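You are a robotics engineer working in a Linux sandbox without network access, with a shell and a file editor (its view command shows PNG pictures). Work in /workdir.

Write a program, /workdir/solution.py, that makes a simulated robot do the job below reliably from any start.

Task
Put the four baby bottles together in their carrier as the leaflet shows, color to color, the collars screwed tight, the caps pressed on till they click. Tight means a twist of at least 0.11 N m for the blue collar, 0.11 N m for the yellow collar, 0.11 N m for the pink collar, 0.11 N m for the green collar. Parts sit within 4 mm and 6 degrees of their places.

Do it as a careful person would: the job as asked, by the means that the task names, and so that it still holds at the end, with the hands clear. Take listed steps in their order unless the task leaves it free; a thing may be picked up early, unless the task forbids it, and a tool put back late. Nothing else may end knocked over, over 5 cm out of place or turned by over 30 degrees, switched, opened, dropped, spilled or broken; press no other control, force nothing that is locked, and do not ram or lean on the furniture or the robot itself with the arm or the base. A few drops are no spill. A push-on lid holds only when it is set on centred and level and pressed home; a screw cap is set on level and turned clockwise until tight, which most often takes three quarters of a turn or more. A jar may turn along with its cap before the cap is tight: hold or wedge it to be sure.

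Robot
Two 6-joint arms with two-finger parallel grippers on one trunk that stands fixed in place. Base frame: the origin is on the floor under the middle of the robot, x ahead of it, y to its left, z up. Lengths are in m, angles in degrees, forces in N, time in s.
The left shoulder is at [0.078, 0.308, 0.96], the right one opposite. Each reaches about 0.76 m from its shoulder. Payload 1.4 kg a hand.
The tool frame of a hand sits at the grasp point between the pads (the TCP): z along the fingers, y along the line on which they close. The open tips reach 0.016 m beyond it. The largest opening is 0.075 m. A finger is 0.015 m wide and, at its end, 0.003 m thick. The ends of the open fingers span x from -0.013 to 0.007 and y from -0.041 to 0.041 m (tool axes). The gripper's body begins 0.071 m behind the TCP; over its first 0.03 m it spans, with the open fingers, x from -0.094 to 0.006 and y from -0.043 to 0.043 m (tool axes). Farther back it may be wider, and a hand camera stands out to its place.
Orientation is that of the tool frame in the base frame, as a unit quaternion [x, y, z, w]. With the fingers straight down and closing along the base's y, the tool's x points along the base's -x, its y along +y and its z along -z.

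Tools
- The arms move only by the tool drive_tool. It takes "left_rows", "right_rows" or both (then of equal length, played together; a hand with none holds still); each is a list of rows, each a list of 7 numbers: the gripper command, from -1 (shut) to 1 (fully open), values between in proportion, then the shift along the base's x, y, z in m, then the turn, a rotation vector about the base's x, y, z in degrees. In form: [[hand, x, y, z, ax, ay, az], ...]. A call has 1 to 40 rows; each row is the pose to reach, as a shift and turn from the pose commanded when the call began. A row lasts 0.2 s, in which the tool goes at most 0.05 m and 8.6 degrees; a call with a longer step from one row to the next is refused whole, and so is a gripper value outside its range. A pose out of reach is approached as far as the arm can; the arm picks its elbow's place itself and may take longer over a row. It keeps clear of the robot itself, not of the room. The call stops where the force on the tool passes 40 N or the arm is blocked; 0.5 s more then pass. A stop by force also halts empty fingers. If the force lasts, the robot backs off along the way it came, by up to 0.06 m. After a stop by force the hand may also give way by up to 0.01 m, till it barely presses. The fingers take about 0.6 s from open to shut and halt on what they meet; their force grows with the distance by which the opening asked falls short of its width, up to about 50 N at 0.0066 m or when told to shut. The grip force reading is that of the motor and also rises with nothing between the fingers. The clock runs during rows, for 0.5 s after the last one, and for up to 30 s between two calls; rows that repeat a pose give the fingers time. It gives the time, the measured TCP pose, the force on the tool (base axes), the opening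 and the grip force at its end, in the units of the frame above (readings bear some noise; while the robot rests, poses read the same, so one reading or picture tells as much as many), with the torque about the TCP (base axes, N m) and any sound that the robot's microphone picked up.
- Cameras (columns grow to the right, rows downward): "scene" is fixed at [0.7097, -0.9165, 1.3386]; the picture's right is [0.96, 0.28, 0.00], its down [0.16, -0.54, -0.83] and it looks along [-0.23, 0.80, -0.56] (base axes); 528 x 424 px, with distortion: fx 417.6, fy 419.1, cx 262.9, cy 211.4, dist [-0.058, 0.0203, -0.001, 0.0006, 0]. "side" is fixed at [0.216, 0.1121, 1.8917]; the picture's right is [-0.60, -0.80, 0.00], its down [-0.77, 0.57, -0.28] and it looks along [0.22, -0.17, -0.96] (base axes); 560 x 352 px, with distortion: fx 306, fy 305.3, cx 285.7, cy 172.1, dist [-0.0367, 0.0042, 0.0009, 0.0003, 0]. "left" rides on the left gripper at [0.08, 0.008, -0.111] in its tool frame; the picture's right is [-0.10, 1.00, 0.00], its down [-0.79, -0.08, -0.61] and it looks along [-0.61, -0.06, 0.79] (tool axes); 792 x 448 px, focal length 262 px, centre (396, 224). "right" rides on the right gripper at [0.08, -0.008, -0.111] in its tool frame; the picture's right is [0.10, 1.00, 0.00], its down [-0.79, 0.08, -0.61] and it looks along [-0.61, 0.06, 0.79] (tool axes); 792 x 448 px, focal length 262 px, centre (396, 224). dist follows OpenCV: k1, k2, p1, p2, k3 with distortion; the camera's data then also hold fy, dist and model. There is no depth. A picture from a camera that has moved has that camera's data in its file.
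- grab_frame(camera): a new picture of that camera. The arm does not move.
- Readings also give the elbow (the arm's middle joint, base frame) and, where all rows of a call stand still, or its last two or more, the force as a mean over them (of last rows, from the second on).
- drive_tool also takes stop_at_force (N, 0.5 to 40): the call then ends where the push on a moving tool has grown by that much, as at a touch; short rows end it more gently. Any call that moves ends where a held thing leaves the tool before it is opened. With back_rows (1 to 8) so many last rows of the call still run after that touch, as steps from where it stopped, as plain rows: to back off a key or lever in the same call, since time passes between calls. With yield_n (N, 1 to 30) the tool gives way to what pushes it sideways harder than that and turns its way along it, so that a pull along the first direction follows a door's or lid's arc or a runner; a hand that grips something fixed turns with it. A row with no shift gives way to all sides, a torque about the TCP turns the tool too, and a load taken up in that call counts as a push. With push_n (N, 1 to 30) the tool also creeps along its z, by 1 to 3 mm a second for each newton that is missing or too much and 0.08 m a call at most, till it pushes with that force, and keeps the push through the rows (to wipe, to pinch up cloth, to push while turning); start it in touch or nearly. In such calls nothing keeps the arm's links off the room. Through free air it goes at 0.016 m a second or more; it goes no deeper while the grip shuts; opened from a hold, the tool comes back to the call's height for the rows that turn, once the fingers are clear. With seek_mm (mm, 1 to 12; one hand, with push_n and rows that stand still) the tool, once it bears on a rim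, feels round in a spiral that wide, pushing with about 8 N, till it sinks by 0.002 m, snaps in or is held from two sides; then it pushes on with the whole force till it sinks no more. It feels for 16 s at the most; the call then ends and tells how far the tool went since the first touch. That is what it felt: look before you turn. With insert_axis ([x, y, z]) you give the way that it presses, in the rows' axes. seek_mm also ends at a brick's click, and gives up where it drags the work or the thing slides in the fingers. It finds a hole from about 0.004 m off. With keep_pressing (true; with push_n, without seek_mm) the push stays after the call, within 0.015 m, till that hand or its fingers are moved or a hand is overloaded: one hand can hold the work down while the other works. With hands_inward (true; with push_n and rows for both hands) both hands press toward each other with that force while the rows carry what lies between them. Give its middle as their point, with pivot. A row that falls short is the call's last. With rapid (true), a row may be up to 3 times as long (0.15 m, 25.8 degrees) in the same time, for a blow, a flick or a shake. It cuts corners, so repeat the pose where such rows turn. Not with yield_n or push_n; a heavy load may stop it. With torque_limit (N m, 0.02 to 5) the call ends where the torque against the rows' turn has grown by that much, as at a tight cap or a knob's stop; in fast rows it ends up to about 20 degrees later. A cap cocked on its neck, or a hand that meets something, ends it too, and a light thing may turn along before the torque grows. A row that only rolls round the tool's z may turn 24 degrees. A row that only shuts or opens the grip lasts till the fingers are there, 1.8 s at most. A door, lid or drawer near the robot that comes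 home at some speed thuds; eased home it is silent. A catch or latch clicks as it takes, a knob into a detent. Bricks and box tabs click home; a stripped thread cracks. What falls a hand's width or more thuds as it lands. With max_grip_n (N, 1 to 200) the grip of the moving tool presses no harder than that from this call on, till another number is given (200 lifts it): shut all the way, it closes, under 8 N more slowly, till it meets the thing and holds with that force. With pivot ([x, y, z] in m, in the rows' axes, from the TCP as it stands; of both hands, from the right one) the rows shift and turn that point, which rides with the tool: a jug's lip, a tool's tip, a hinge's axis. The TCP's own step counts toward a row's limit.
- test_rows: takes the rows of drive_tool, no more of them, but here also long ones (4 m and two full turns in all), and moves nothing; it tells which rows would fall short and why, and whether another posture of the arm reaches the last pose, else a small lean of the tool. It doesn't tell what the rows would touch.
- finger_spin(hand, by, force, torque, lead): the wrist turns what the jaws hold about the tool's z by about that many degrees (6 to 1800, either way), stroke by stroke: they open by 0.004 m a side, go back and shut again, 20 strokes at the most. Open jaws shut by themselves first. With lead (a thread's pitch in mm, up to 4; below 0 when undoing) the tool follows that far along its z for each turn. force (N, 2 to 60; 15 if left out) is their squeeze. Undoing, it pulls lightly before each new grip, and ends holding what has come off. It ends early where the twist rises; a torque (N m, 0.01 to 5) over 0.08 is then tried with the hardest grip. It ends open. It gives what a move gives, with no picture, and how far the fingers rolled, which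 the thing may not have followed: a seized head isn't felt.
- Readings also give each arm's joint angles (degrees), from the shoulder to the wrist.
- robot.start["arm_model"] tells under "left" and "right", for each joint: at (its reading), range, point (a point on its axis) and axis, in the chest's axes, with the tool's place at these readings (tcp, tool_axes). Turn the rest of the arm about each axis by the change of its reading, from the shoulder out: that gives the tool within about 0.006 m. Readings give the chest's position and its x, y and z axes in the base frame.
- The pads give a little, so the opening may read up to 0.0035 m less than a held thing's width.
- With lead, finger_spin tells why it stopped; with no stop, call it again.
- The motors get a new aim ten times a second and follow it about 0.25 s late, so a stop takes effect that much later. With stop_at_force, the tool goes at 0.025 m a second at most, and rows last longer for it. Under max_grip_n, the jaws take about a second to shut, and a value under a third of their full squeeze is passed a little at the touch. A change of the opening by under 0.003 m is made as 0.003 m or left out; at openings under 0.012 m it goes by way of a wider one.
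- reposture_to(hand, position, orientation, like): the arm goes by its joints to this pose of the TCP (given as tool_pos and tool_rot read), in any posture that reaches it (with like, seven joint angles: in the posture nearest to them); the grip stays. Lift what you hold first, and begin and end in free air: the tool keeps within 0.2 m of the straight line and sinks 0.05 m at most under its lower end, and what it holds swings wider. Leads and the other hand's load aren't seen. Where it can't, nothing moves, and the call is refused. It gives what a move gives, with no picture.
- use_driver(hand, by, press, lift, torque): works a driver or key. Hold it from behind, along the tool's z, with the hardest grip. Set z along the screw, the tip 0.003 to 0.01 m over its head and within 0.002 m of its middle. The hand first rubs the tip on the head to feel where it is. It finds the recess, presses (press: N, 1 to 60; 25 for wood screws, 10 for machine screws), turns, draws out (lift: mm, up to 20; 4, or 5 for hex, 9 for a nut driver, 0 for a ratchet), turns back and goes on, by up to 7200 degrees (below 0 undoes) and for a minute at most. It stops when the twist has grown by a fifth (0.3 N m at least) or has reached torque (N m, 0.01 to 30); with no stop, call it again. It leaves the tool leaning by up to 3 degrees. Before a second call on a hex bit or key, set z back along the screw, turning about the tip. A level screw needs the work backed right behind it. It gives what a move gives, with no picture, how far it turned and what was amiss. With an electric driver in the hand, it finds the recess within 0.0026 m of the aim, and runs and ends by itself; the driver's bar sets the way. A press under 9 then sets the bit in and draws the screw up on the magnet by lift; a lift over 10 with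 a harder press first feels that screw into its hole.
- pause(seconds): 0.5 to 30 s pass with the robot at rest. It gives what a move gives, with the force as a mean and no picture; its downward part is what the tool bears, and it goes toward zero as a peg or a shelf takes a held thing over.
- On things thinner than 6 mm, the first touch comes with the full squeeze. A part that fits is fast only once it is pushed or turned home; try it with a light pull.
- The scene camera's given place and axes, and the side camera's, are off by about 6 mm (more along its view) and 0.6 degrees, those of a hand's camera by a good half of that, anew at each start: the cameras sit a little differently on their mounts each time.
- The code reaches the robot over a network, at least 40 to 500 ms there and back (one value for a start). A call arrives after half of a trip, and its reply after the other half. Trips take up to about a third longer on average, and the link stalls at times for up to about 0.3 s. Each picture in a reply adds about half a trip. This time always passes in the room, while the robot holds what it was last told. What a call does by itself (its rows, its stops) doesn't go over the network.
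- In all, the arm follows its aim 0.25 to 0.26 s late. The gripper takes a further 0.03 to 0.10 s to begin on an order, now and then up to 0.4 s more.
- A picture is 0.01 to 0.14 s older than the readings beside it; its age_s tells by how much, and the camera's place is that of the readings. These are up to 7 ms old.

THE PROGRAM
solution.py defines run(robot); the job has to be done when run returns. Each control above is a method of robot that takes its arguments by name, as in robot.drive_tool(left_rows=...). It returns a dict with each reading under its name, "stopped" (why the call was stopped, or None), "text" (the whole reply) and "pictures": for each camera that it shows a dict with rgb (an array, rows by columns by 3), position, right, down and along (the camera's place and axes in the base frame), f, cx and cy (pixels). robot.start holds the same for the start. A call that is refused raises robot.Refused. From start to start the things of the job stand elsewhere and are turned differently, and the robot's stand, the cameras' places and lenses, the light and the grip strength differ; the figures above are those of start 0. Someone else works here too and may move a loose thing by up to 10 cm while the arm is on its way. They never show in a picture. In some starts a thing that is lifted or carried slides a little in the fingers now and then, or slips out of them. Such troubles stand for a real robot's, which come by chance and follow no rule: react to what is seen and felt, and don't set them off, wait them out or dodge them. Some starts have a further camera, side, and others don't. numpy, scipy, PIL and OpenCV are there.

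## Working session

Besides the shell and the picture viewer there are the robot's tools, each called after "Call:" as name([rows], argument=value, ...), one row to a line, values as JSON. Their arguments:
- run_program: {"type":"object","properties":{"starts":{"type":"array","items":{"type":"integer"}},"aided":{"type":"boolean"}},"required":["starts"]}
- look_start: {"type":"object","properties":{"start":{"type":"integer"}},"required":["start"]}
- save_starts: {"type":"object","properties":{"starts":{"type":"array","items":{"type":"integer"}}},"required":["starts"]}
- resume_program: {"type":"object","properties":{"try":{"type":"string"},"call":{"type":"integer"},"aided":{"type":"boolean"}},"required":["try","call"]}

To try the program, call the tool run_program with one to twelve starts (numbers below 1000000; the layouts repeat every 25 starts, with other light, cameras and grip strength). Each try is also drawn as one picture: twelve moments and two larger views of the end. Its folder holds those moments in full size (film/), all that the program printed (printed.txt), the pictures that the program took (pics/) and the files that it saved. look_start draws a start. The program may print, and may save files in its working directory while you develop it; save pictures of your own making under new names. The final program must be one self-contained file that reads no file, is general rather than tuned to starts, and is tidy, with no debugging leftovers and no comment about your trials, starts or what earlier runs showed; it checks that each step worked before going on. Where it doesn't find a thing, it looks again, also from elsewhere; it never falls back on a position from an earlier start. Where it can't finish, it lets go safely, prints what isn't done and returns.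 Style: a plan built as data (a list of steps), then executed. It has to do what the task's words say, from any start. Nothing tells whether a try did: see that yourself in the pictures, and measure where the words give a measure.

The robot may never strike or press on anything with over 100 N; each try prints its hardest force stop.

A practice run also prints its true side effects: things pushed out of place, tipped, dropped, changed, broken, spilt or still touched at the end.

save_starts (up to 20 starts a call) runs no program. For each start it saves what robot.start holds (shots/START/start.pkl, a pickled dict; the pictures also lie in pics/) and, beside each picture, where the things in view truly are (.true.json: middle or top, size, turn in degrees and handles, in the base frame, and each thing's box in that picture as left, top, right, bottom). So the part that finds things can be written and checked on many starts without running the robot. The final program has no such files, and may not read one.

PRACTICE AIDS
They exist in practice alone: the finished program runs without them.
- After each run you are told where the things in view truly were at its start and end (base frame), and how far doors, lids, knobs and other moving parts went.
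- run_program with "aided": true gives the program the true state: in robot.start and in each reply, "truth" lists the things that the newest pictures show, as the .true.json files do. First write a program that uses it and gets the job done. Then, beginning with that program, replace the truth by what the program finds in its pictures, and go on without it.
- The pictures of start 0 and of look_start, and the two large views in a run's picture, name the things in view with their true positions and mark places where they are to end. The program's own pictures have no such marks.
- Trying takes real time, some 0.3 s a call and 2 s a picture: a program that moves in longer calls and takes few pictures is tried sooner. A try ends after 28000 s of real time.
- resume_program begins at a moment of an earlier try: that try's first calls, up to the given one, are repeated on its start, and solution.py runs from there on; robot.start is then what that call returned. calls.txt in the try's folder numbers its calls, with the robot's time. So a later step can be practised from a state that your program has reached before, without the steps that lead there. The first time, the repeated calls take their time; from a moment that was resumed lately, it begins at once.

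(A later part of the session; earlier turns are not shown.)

```bash
cd /workdir; ls; wc -l src/*.py
```

```text
around.py
bak
body.py
body2.py
build.py
ck.py
crop.py
dev.py
devrun.py
dry.py
e1.py
e2.py
e3.py
ed.py
exp1.py
exp10.py
exp11.py
exp12.py
exp13.py
exp14.py
exp2.py
exp3.py
exp4.py
exp5.py
exp6.py
exp7.py
exp8.py
exp9.py
exp_common.py
exppull.py
fake.py
fitk.py
fitk2.py
full.py
harness.py
kin.py
kin0.py
lag.py
lag2.py
maps.py
montage.py
p1.py
p33.py
p34.py
pics
pics.py
probe_survey.py
runs
sfm.py
shots
showlog.py
solution.py
src
start0
t1.py
t10.py
t11.py
t12.py
t13.py
t14.py
t15.py
t16.py
t17.py
t18.py
t19.py
t2.py
t20.py
t21.py
t22.py
t23.py
t24.py
t25.py
t26.py
t27.py
t28.py
t29.py
t3.py
t30.py
t31.py
t32.py
t33.py
t34.py
t35.py
t36.py
t37.py
t38.py
t39.py
t4.py
t40.py
t41.py
t42.py
t43.py
t44.py
t45.py
t46.py
t47.py
t48.py
t49.py
t5.py
t50.py
t51.py
t52.py
t53.py
t54.py
t55.py
t56.py
t57.py
t58.py
t59.py
t6.py
t60.py
t61.py
t62.py
t63.py
t7.py
t8.py
t9.py
t_cal.py
t_design.py
t_match.py
tmp
truth.py
   176 src/a_base.py
   314 src/b_arm.py
   143 src/c_calib.py
   205 src/d_shapes.py
    11 src/debug.py
   135 src/e_fit.py
   293 src/f_search.py
   166 src/g_plan.py
   285 src/h_moves.py
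   282 src/i_world.py
   415 src/j_skills.py
    93 src/k_run.py
     8 src/tmp_mask.py
  2526 total
```

```bash
cd /workdir; cat src/a_base.py src/b_arm.py
```

```text
"""Assemble four baby bottles in their carrier with two arms and their hand cameras."""

from collections import Counter
from contextlib import suppress
from dataclasses import dataclass, field, replace
from functools import cache
from itertools import combinations, groupby, islice, product
from operator import attrgetter, itemgetter

import cv2
import numpy as np
from scipy.cluster.hierarchy import DisjointSet
from scipy.linalg import block_diag
from scipy.ndimage import gaussian_filter
from scipy.spatial import ConvexHull, KDTree
from scipy.spatial.transform import Rotation

cv2.setNumThreads(1)

MM = 0.001
DEG = np.pi / 180
UP = np.array([0.0, 0.0, 1.0])


class Failed(Exception):
    """A step did not work, and things may not be where they were."""


class Hindered(Failed):
    """A step cannot be done as planned; nothing was disturbed."""


class Cramped(Hindered):
    """No plan for a step leaves as much room as was asked for."""


# ---------------------------------------------------------------- poses (4 x 4, batched)

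def unit(v):
    v = np.asarray(v, float)
    return v / np.maximum(np.linalg.norm(v, axis=-1, keepdims=True), 1e-12)


def shift(x=0.0, y=0.0, z=0.0):
    x, y, z = np.broadcast_arrays(x, y, z)
    pose = np.tile(np.eye(4), x.shape + (1, 1))
    pose[..., 0, 3], pose[..., 1, 3], pose[..., 2, 3] = x, y, z
    return pose


def turn(axis, angle):
    """Rotation about the coordinate axis 0, 1 or 2."""
    angle = np.asarray(angle, float)
    pose = np.tile(np.eye(4), angle.shape + (1, 1))
    i, j = (axis + 1) % 3, (axis + 2) % 3
    pose[..., i, i] = pose[..., j, j] = np.cos(angle)
    pose[..., j, i] = np.sin(angle)
    pose[..., i, j] = -np.sin(angle)
    return pose


def pose_of(position, rotvec=(0.0, 0.0, 0.0)):
    pose = np.eye(4)
    pose[:3, :3] = Rotation.from_rotvec(rotvec).as_matrix()
    pose[:3, 3] = position
    return pose


def invert(pose):
    out = np.array(pose)
    out[..., :3, :3] = np.swapaxes(pose[..., :3, :3], -1, -2)
    out[..., :3, 3] = -np.einsum("...ij,...j->...i", out[..., :3, :3], pose[..., :3, 3])
    return out


def apply(pose, points):
    return points @ np.swapaxes(pose[..., :3, :3], -1, -2) + (
        pose[:3, 3] if pose.ndim == 2 else pose[..., None, :3, 3])


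def rotvec_of(matrix):
    return Rotation.from_matrix(matrix[..., :3, :3]).as_rotvec()


def rigid(pose):
    """The pose, rid of the rounding errors that products of poses gather."""
    return pose_of(pose[:3, 3], rotvec_of(pose))


def nudged(pose, move=(0.0, 0.0, 0.0), rotvec=(0.0, 0.0, 0.0)):
    """The pose shifted, and turned about its own origin, in base axes."""
    out = pose.copy()
    out[:3, :3] = Rotation.from_rotvec(rotvec).as_matrix() @ pose[:3, :3]
    out[:3, 3] += move
    return out


def angle_between(a, b):
    return float(np.arccos(np.clip(unit(a) @ unit(b), -1, 1)))


def skew(v):
    return np.cross(np.eye(3), v[..., None, :])


def tool_pose(position, yaw, pitch=0.0, roll=0.0):
    """Fingers down, then leaning by pitch toward the heading yaw, then rolled (degrees)."""
    return shift(*position) @ turn(2, yaw * DEG) @ turn(1, np.pi - pitch * DEG) @ turn(2, roll * DEG)


# ---------------------------------------------------------------- arm kinematics

JOINT_AXES = (2, 1, 1, 1, 0, 2)
LINKS = np.array([[0.02, 0, 0], [0, 0, 0.264], [-0.06, 0, 0.245], [0, 0, 0.074], [0, 0, 0],
                  [0.044, 0, 0.1663]])
JOINT_LOW = np.array([-148, -88, 2, -88, -88, -118]) * DEG
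JOINT_HIGH = np.array([148, 118, 175, 88, 88, 118]) * DEG
LEAST_BEND = 20 * DEG
JOINT_STIFFNESS = np.array([80, 80, 80, 10, 10, 10])
LINK_MASS = (0.0, 1.2, 1.0, 0.45, 0.35, 0.7)
JOINT_FLEX = np.array([0, 0.053, 0.118, 0.278, 0.68, 0.1]) * DEG
JOINT_PLAY = np.array([0, 0.195, 0, 0.062, 0.025, 0.054]) * DEG
JOINT_LASH = np.array([0.116, 0.047, 0.066, 0.056, 0.05, 0.03]) * DEG


def chain(root, q):
    """Frames of the six joints and of the tool, shape (..., 7, 4, 4)."""
    pose, frames = root, []
    for j, axis in enumerate(JOINT_AXES):
        pose = pose @ turn(axis, q[..., j])
        frames.append(pose)
        pose = pose @ shift(*LINKS[j])
    return np.stack(frames + [pose], axis=-3)


def forward(root, q):
    return chain(root, q)[..., 6, :, :]


def joint_lines(root, q):
    """Points and directions of the joint axes."""
    frames = chain(root, q)
    axes = np.stack([frames[..., j, :3, axis] for j, axis in enumerate(JOINT_AXES)], axis=-2)
    return frames[..., :6, :3, 3], axes


def inverse(root, pose):
    """Joint angles for tool poses, and how far they stay inside their ranges (< 0: no solution)."""
    pose = invert(root) @ pose
    wrist = pose[..., :3, 3] - pose[..., :3, :3] @ LINKS[5]
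    q0 = np.arctan2(wrist[..., 1], wrist[..., 0])
    rest = turn(2, -q0) @ pose
    pitch = (np.arctan2(rest[..., 0, 2], rest[..., 2, 2]) + np.pi / 4) % (2 * np.pi) - np.pi / 4
    out = np.hypot(wrist[..., 0], wrist[..., 1]) - LINKS[0, 0] - LINKS[3, 2] * np.sin(pitch)
    up = wrist[..., 2] - LINKS[3, 2] * np.cos(pitch)
    upper, lower = np.linalg.norm(LINKS[1]), np.linalg.norm(LINKS[2])
    cosine = (out ** 2 + up ** 2 - upper ** 2 - lower ** 2) / (2 * upper * lower)
    bend = np.arccos(np.clip(cosine, -1, 1))
    q1 = np.arctan2(out, up) - np.arctan2(lower * np.sin(bend), upper + lower * np.cos(bend))
    q2 = bend + np.arctan2(-LINKS[2, 0], LINKS[2, 2])
    q = np.stack([q0, q1, q2, pitch - q1 - q2, np.arcsin(np.clip(-rest[..., 1, 2], -1, 1)),
                  np.arctan2(rest[..., 1, 0], rest[..., 1, 1])], axis=-1)
    room = np.minimum(q - JOINT_LOW, JOINT_HIGH - q).min(-1)
    return q, np.minimum(room, (bend - LEAST_BEND) / 2.5 + np.minimum(1 - cosine, 0))


def gravity_sag(root, q):
    """How far the joints give under the arm's own weight, unseen by the motors."""
    frames = chain(root, q)
    points, axes = joint_lines(root, q)
    middles = (frames[..., :6, :3, 3] + frames[..., 1:, :3, 3]) / 2
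    torque = np.zeros(q.shape)
    for link, mass in enumerate(LINK_MASS):
        moment = np.cross(middles[..., link:link + 1, :] - points, -9.81 * mass * UP)
        torque += (moment * axes).sum(-1) * (np.arange(6) <= link)
    return JOINT_FLEX * torque + JOINT_PLAY * np.tanh(torque / 0.03)


# ---------------------------------------------------------------- one arm with its camera

FULL_OPEN = 0.075
CAMERA_PLACE = np.array([0.08045, 0.0079, -0.11075])
FOOT_LEAN = -0.83 * DEG
FRICTION_LAG = np.array([0.28, 0.65, 0.6, 0.38, 0.36, 0.38]) * DEG


@dataclass
class View:
    """A hand camera's picture, with the joint angles (less their offsets) and the camera's pose."""
    arm: "Arm"
    rgb: np.ndarray
    focal: float
    centre: np.ndarray
    angles: np.ndarray
    opening: float
    pose: np.ndarray = None
    cache: dict = field(default_factory=dict)

    def project(self, points):
        local = apply(invert(self.pose), points)
        return local[..., :2] / np.maximum(local[..., 2:], 1e-3) * self.focal + self.centre

    def rays(self, pixels):
        flat = (pixels - self.centre) / self.focal
        return unit(np.concatenate([flat, np.ones_like(flat[..., :1])], -1) @ self.pose[:3, :3].T)

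    @property
    def eye(self):
        return self.pose[:3, 3]

    @property
    def tool(self):
        return self.pose @ invert(self.arm.mount)


def grip_for(opening):
    return 2 * opening / FULL_OPEN - 1


def camera_pose(picture):
    axes = np.array([picture["right"], picture["down"], picture["along"]]).T
    return pose_of(picture["position"], rotvec_of(axes))


class Arm:
    """Moves an arm through true joint angles, making up for offsets, sag and friction."""

    def __init__(self, robot, name):
        self.robot, self.name = robot, name
        self.side = 1 if name == "left" else -1
        model = robot.start["arm_model"][name]
        chest = np.round(robot.start["chest position"], 3)
        self.nominal_root = pose_of(chest + [*model["point"][0][:2], model["point"][1][2]])
        self.middle = np.array([0.42, 0.3 * self.side, 0.85])
        reading = inverse(self.nominal_root, tool_pose(self.middle, 0))[0]
        self.middle_angles = reading + gravity_sag(self.nominal_root, reading)
        self.grip, self.heard, self.shunned, self.astray = 1.0, "", [], False
        self.load = self.hold = self.first_hold = self.width = None
        self.note(robot.start)
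        self.command = self.reading.copy()
        tool = pose_of(robot.start[name + "_tool_pos"], rotvec_of(np.array(model["tool_axes"]).T))
        camera = camera_pose(robot.start["pictures"][name])
        self.nominal_mount = invert(tool) @ camera
        self.nominal_mount[:3, 3] = CAMERA_PLACE * [1, self.side, 1]
        self.camera_slip = (tool @ self.nominal_mount)[:3, 3] - camera[:3, 3]
        self.set_errors(np.zeros(18))
        self.lag = np.stack([np.zeros(6), FRICTION_LAG], 1)
        self.lag_spread = np.tile(np.diag([0.3 * DEG, 0.12 * DEG]) ** 2, (6, 1, 1))

    def set_errors(self, errors):
        """Joint offsets, shift and turn of the camera, shift and turn of the arm's foot.

        In the middle of the workspace the tool's position reads right but for the foot's shift."""
        self.offset = errors[:6].copy()
        self.mount = self.nominal_mount @ pose_of(errors[6:9], errors[9:12])
        root = nudged(self.nominal_root, rotvec=errors[15:] + [0, FOOT_LEAN, 0])
        miss = self.middle - forward(root, self.middle_angles + self.offset)[:3, 3]
        self.root = nudged(root, miss + errors[12:15])

    def note(self, reply):
        """Take over the readings of a reply."""
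        angles = np.delete(reply[self.name + "_joint angles"], 2) - np.array([0, 0, 0, 0, 90, 0])
        coarse = angles * DEG * [-self.side, 1, 1, 1, -self.side, -self.side]
        pose = forward(self.nominal_root, coarse)
        pose[:3, 3] = reply[self.name + "_tool_pos"]
        fine = inverse(self.nominal_root, pose)[0]
        self.reading = fine if np.abs(fine - coarse).max() < 0.3 * DEG else coarse
        self.opening = reply[self.name + "_gripper_width"]
        self.force = np.array(reply[self.name + "_ft_force"])
        self.moment = np.array(reply[self.name + "_moment"])
        self.reply = reply

    @property
    def q(self):
        """The true joint angles."""
        return (self.reading + self.offset + gravity_sag(self.root, self.reading)
                - JOINT_LASH * self.friction_state())

    @property
    def pose(self):
        return forward(self.root, self.q)

    @property
    def clicked(self):
        return "snap" in self.heard or "click" in self.heard

    @property
    def parked(self):
        return self.solve(tool_pose((0.25, 0.42 * self.side, 0.98), 15 * self.side))[0]

    def solve(self, pose):
        """True joint angles for tool poses, and the room that they and their readings leave."""
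        q, room = inverse(self.root, pose)
        reading = q - self.offset
        limits = np.minimum(reading - JOINT_LOW, JOINT_HIGH - reading).min(-1) - 1.5 * DEG
        return q, np.min([room, limits, inverse(self.nominal_root, pose)[1]], 0)

    def camera_at(self, angles):
        return forward(self.root, angles + self.offset) @ self.mount

    def look(self):
        picture = self.robot.grab_frame(camera=self.name)["pictures"][self.name]
        tool = nudged(camera_pose(picture), self.camera_slip) @ invert(self.nominal_mount)
        reading = inverse(self.nominal_root, tool)[0]
        if np.abs(reading - self.reading).max() < 3 * DEG:
            self.reading = reading
        centre = np.array([picture["cx"], picture["cy"]]) - 0.5
        return View(self, np.asarray(picture["rgb"]), picture["f"], centre, self.q - self.offset,
                    self.opening, self.pose @ self.mount)

    def send(self, commands, grips=None, **options):
        """Play commanded joint angles as rows."""
        grips = np.broadcast_to(self.grip if grips is None else grips, len(commands))
        commands = np.clip(commands, JOINT_LOW + 0.8 * DEG, JOINT_HIGH - 0.8 * DEG)
        poses = forward(self.nominal_root, commands)
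        first = 0
        while first < len(poses):
            base = forward(self.nominal_root, self.command)
            part = poses[first:first + 40]
            turns = rotvec_of(part @ invert(base))
            wide = np.flatnonzero(np.linalg.norm(turns, axis=1) > 165 * DEG)
            count = wide[0] if len(wide) else len(part)
            rows = np.c_[grips[first:first + count], part[:count, :3, 3] - base[:3, 3],
                         turns[:count] / DEG]
            try:
                self.note(self.robot.drive_tool(**{self.name + "_rows": rows.tolist()}, **options))
            except self.robot.Refused as refusal:
                raise Hindered(f"a move was refused: {refusal}") from refusal
            first += count
            self.command, self.grip = np.array(commands[first - 1]), float(rows[-1, 0])
            sound = self.reply.get("heard") or ""
            self.heard += sound
            if self.reply["stopped"] or "out of reach" in self.reply["text"]:
                self.command, self.astray = self.reading + self.lag[:, 0], True
                raise Failed(self.reply["stopped"]) if self.reply["stopped"] else Hindered("a move fell short")
            if "thud" in sound:
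                raise Failed("something fell")

    def resync(self):
        """Give the command outright: rows are relative to it, and a broken-off move leaves it in doubt."""
        pose = forward(self.nominal_root, self.command)
        with suppress(self.robot.Refused):
            self.note(self.robot.reposture_to(
                hand=self.name, position=pose[:3, 3].tolist(), like=list(self.reply[self.name + "_joint angles"]),
                orientation=Rotation.from_matrix(pose[:3, :3]).as_quat().tolist()))
            self.astray = False

    def open_to(self, opening):
        """Take the strain off the arm and set the fingers."""
        eased = self.reading + self.lag[:, 0]
        rows = self.spaced([eased, eased])
        self.send(rows + [eased], [self.grip] * len(rows) + [grip_for(opening)])

    def shut(self, force):
        self.send([self.command] * 3, -1, max_grip_n=force)

    def friction_state(self):
        """Where each command lies in its joint's dead band, from -1 to 1."""
        return np.clip((self.command - self.reading - self.lag[:, 0]) / self.lag[:, 1], -1, 1)

    def paced(self, path, speed):
        """Sample a joint path row by row, easing in and out."""
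        path = np.asarray(path)
        fine = np.concatenate([np.linspace(a, b, 12, endpoint=False)
                               for a, b in zip(path[:-1], path[1:])] + [path[-1:]])
        poses = forward(self.root, fine)
        metres = np.linalg.norm(np.diff(poses[:, :3, 3], axis=0), axis=1)
        radians = np.linalg.norm(rotvec_of(poses[1:] @ invert(poses[:-1])), axis=1)
        joints = np.abs(np.diff(fine, axis=0)).max(1)
        rows = np.max([metres / 0.04, radians / (6.8 * DEG), joints / (11 * DEG)], 0) / speed
        ways = unit(np.diff(fine, axis=0))
        bends = np.linalg.norm(np.diff(ways, axis=0), axis=1) * np.minimum(12 * np.minimum(rows[1:], rows[:-1]), 1)
        rows += 0.6 * min(speed, 1) * (np.r_[bends, 0] + np.r_[0, bends])
        along = np.r_[0, np.cumsum(rows + 1e-9)]
        count = int(np.ceil(along[-1] + 1.0))
        weights = np.minimum(1, 0.4 * np.minimum(np.arange(count) + 1.5, count - np.arange(count)))
        while along[-1] > weights.sum():
            weights = np.insert(weights, len(weights) // 2, 1.0)
        marks = np.cumsum(weights) / weights.sum() * along[-1]
        return np.stack([np.interp(marks, along, fine[:, j]) for j in range(6)], 1)

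    def follow(self, path, speed=1.0, opening=None, learn=True):
        """Go through true joint angles; each command leads its joint by the friction's lag."""
        wanted = self.paced([self.q, *path], speed)
        wanted = wanted - self.offset - gravity_sag(self.root, wanted)
        state, commands = self.friction_state(), []
        before = self.reading - JOINT_LASH * state
        run = np.zeros(6)
        for angles in wanted:
            step = angles - before
            state = np.clip(state + step / (0.08 * DEG), -1, 1)
            run = np.where(run * step >= 0, run + step, step)
            commands.append(angles + self.lag[:, 0] + (self.lag[:, 1] + JOINT_LASH) * state)
            before = angles
        rows = self.spaced(commands + commands[-1:])
        late = np.arange(len(rows)) >= min(3, len(rows) - 4)
        self.send(rows, np.where(late, self.grip if opening is None else grip_for(opening), self.grip))
        if learn:
            self.learn_lag(np.where(np.abs(run) > 0.4 * DEG, state, 0), np.abs(wanted[-1] - wanted[0]).max())

    def give(self, q, forces):
        """How far the commands must lie beyond the soft joints for the tool to push with forces (base axes)."""
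        points, axes = joint_lines(self.root, q)
        levers = forward(self.root, q)[:, None, :3, 3] - points
        return (np.cross(axes, levers) * np.reshape(forces, (-1, 1, 3))).sum(-1) * (1 / JOINT_STIFFNESS + JOINT_FLEX)

    def skid(self, pose):
        """The level part of the way in which the tool yields when it presses down at a pose."""
        q = self.solve(pose)[0]
        return unit((forward(self.root, q + self.give(q[None], UP)[0]) - pose)[:3, 3]) * [1, 1, 0]

    def bear(self, poses, forces):
        """Go through poses in contact, one a row, pushing with forces."""
        q = self.solve(poses)[0]
        state, leads, give = np.zeros(6), [], self.give(q, forces)
        for step in np.diff(q, axis=0, prepend=q[:1]):
            state = np.clip(state + step / (0.08 * DEG), -1, 1)
            leads.append(self.lag[:, 0] + self.lag[:, 1] * state)
        try:
            self.send(self.spaced(q - self.offset - gravity_sag(self.root, q) + leads + give))
        except Hindered:
            self.command = self.command + self.astray * self.give(self.q[None], -self.force)[0]
            raise

    def spaced(self, commands):
        """Split steps that are too long for one row."""
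        out, before = [], self.command
        for command in commands:
            a, b = forward(self.root, np.array([before, command]))
            parts = max(np.linalg.norm(b[:3, 3] - a[:3, 3]) / 0.049,
                        np.linalg.norm(rotvec_of(b @ invert(a))) / (8.4 * DEG))
            parts = 1 if parts <= 1 else int(np.ceil(parts * 1.2))
            out += list(np.linspace(before, command, parts + 1)[1:])
            before = command
        return out

    def learn_lag(self, direction, travel):
        """Kalman update of each joint's bias and friction from where it came to rest."""
        seen = self.command - self.reading
        for j in range(6):
            self.lag_spread[j] += np.diag([0.12 * DEG, 0.04 * DEG]) ** 2 * min(2, 0.15 + 3 * travel)
            h = np.array([1.0, direction[j]])
            miss = seen[j] - self.lag[j] @ h
            if abs(direction[j]) == 1 and abs(miss) < 2.5 * DEG:
                gain = self.lag_spread[j] @ h / (h @ self.lag_spread[j] @ h + (0.06 * DEG) ** 2)
                self.lag[j] += gain * miss
                self.lag_spread[j] -= np.outer(gain, h @ self.lag_spread[j])
        self.lag[:, 1] = np.clip(self.lag[:, 1], 0.4 * FRICTION_LAG, 2.2 * FRICTION_LAG)

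    def line(self, goal, start=None):
        """Joint path of a straight move of the tool."""
        start = self.pose if start is None else start
        move, spin = goal[:3, 3] - start[:3, 3], rotvec_of(goal @ invert(start))
        count = int(max(np.linalg.norm(move) / 0.015, np.linalg.norm(spin) / (5 * DEG))) + 1
        poses = np.array([nudged(start, move * t, spin * t) for t in np.arange(1, count + 1) / count])
        path, room = self.solve(poses)
        if room.min() < -1.5 * DEG:
            raise Hindered("a straight move leaves the arm's reach")
        return list(path)

    def slide(self, goal, speed=0.5, **options):
        self.follow(self.line(goal), speed, **options)

    def settle(self, goal, tolerance=0.7 * MM, tries=4, onward=None):
        """Come to rest on a pose: joints that are off take a short run-up to break their friction."""
        target = self.solve(goal)[0]
        points, axes = joint_lines(self.root, target)
        levers = np.linalg.norm(np.cross(axes, goal[:3, 3] - points), axis=1) + 0.03
        heading = np.zeros(6) if onward is None else self.solve(onward)[0] - target
        for _ in range(tries):
            miss = target - self.q
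            error = (goal[:3, 3] - self.pose[:3, 3]) * [1, 1, 0.5]
            if np.linalg.norm(error) < tolerance and np.abs(miss).max() < 0.6 * DEG:
                break
            off = np.abs(miss) * levers > 0.35 * tolerance
            way = np.sign(np.where(np.abs(heading) > 0.3 * DEG, heading, miss))
            run_up = np.where(off & (miss * way < 0.6 * DEG), target - way * 0.6 * DEG, self.q)
            final = np.where(off, target, self.q)
            self.rows_through([run_up, (run_up + 3 * final) / 4, final], np.where(off, way, 0))
        return goal[:3, 3] - self.pose[:3, 3]

    def rows_through(self, path, way):
        """One row for each set of angles; the joints with a way end moving that way."""
        wanted = np.array(path) - self.offset - gravity_sag(self.root, np.array(path))
        first = np.where(np.abs(wanted[0] - self.reading) > 0.02 * DEG,
                         np.sign(wanted[0] - self.reading), way)
        commands = [np.where(way == 0, self.command, angles + self.lag[:, 0] + self.lag[:, 1] * lead)
                    for angles, lead in zip(wanted, [first] + [way] * len(path))]
        self.send(self.spaced(commands[:1] + commands + commands[-1:]))
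        self.learn_lag(way, 0.0)
```

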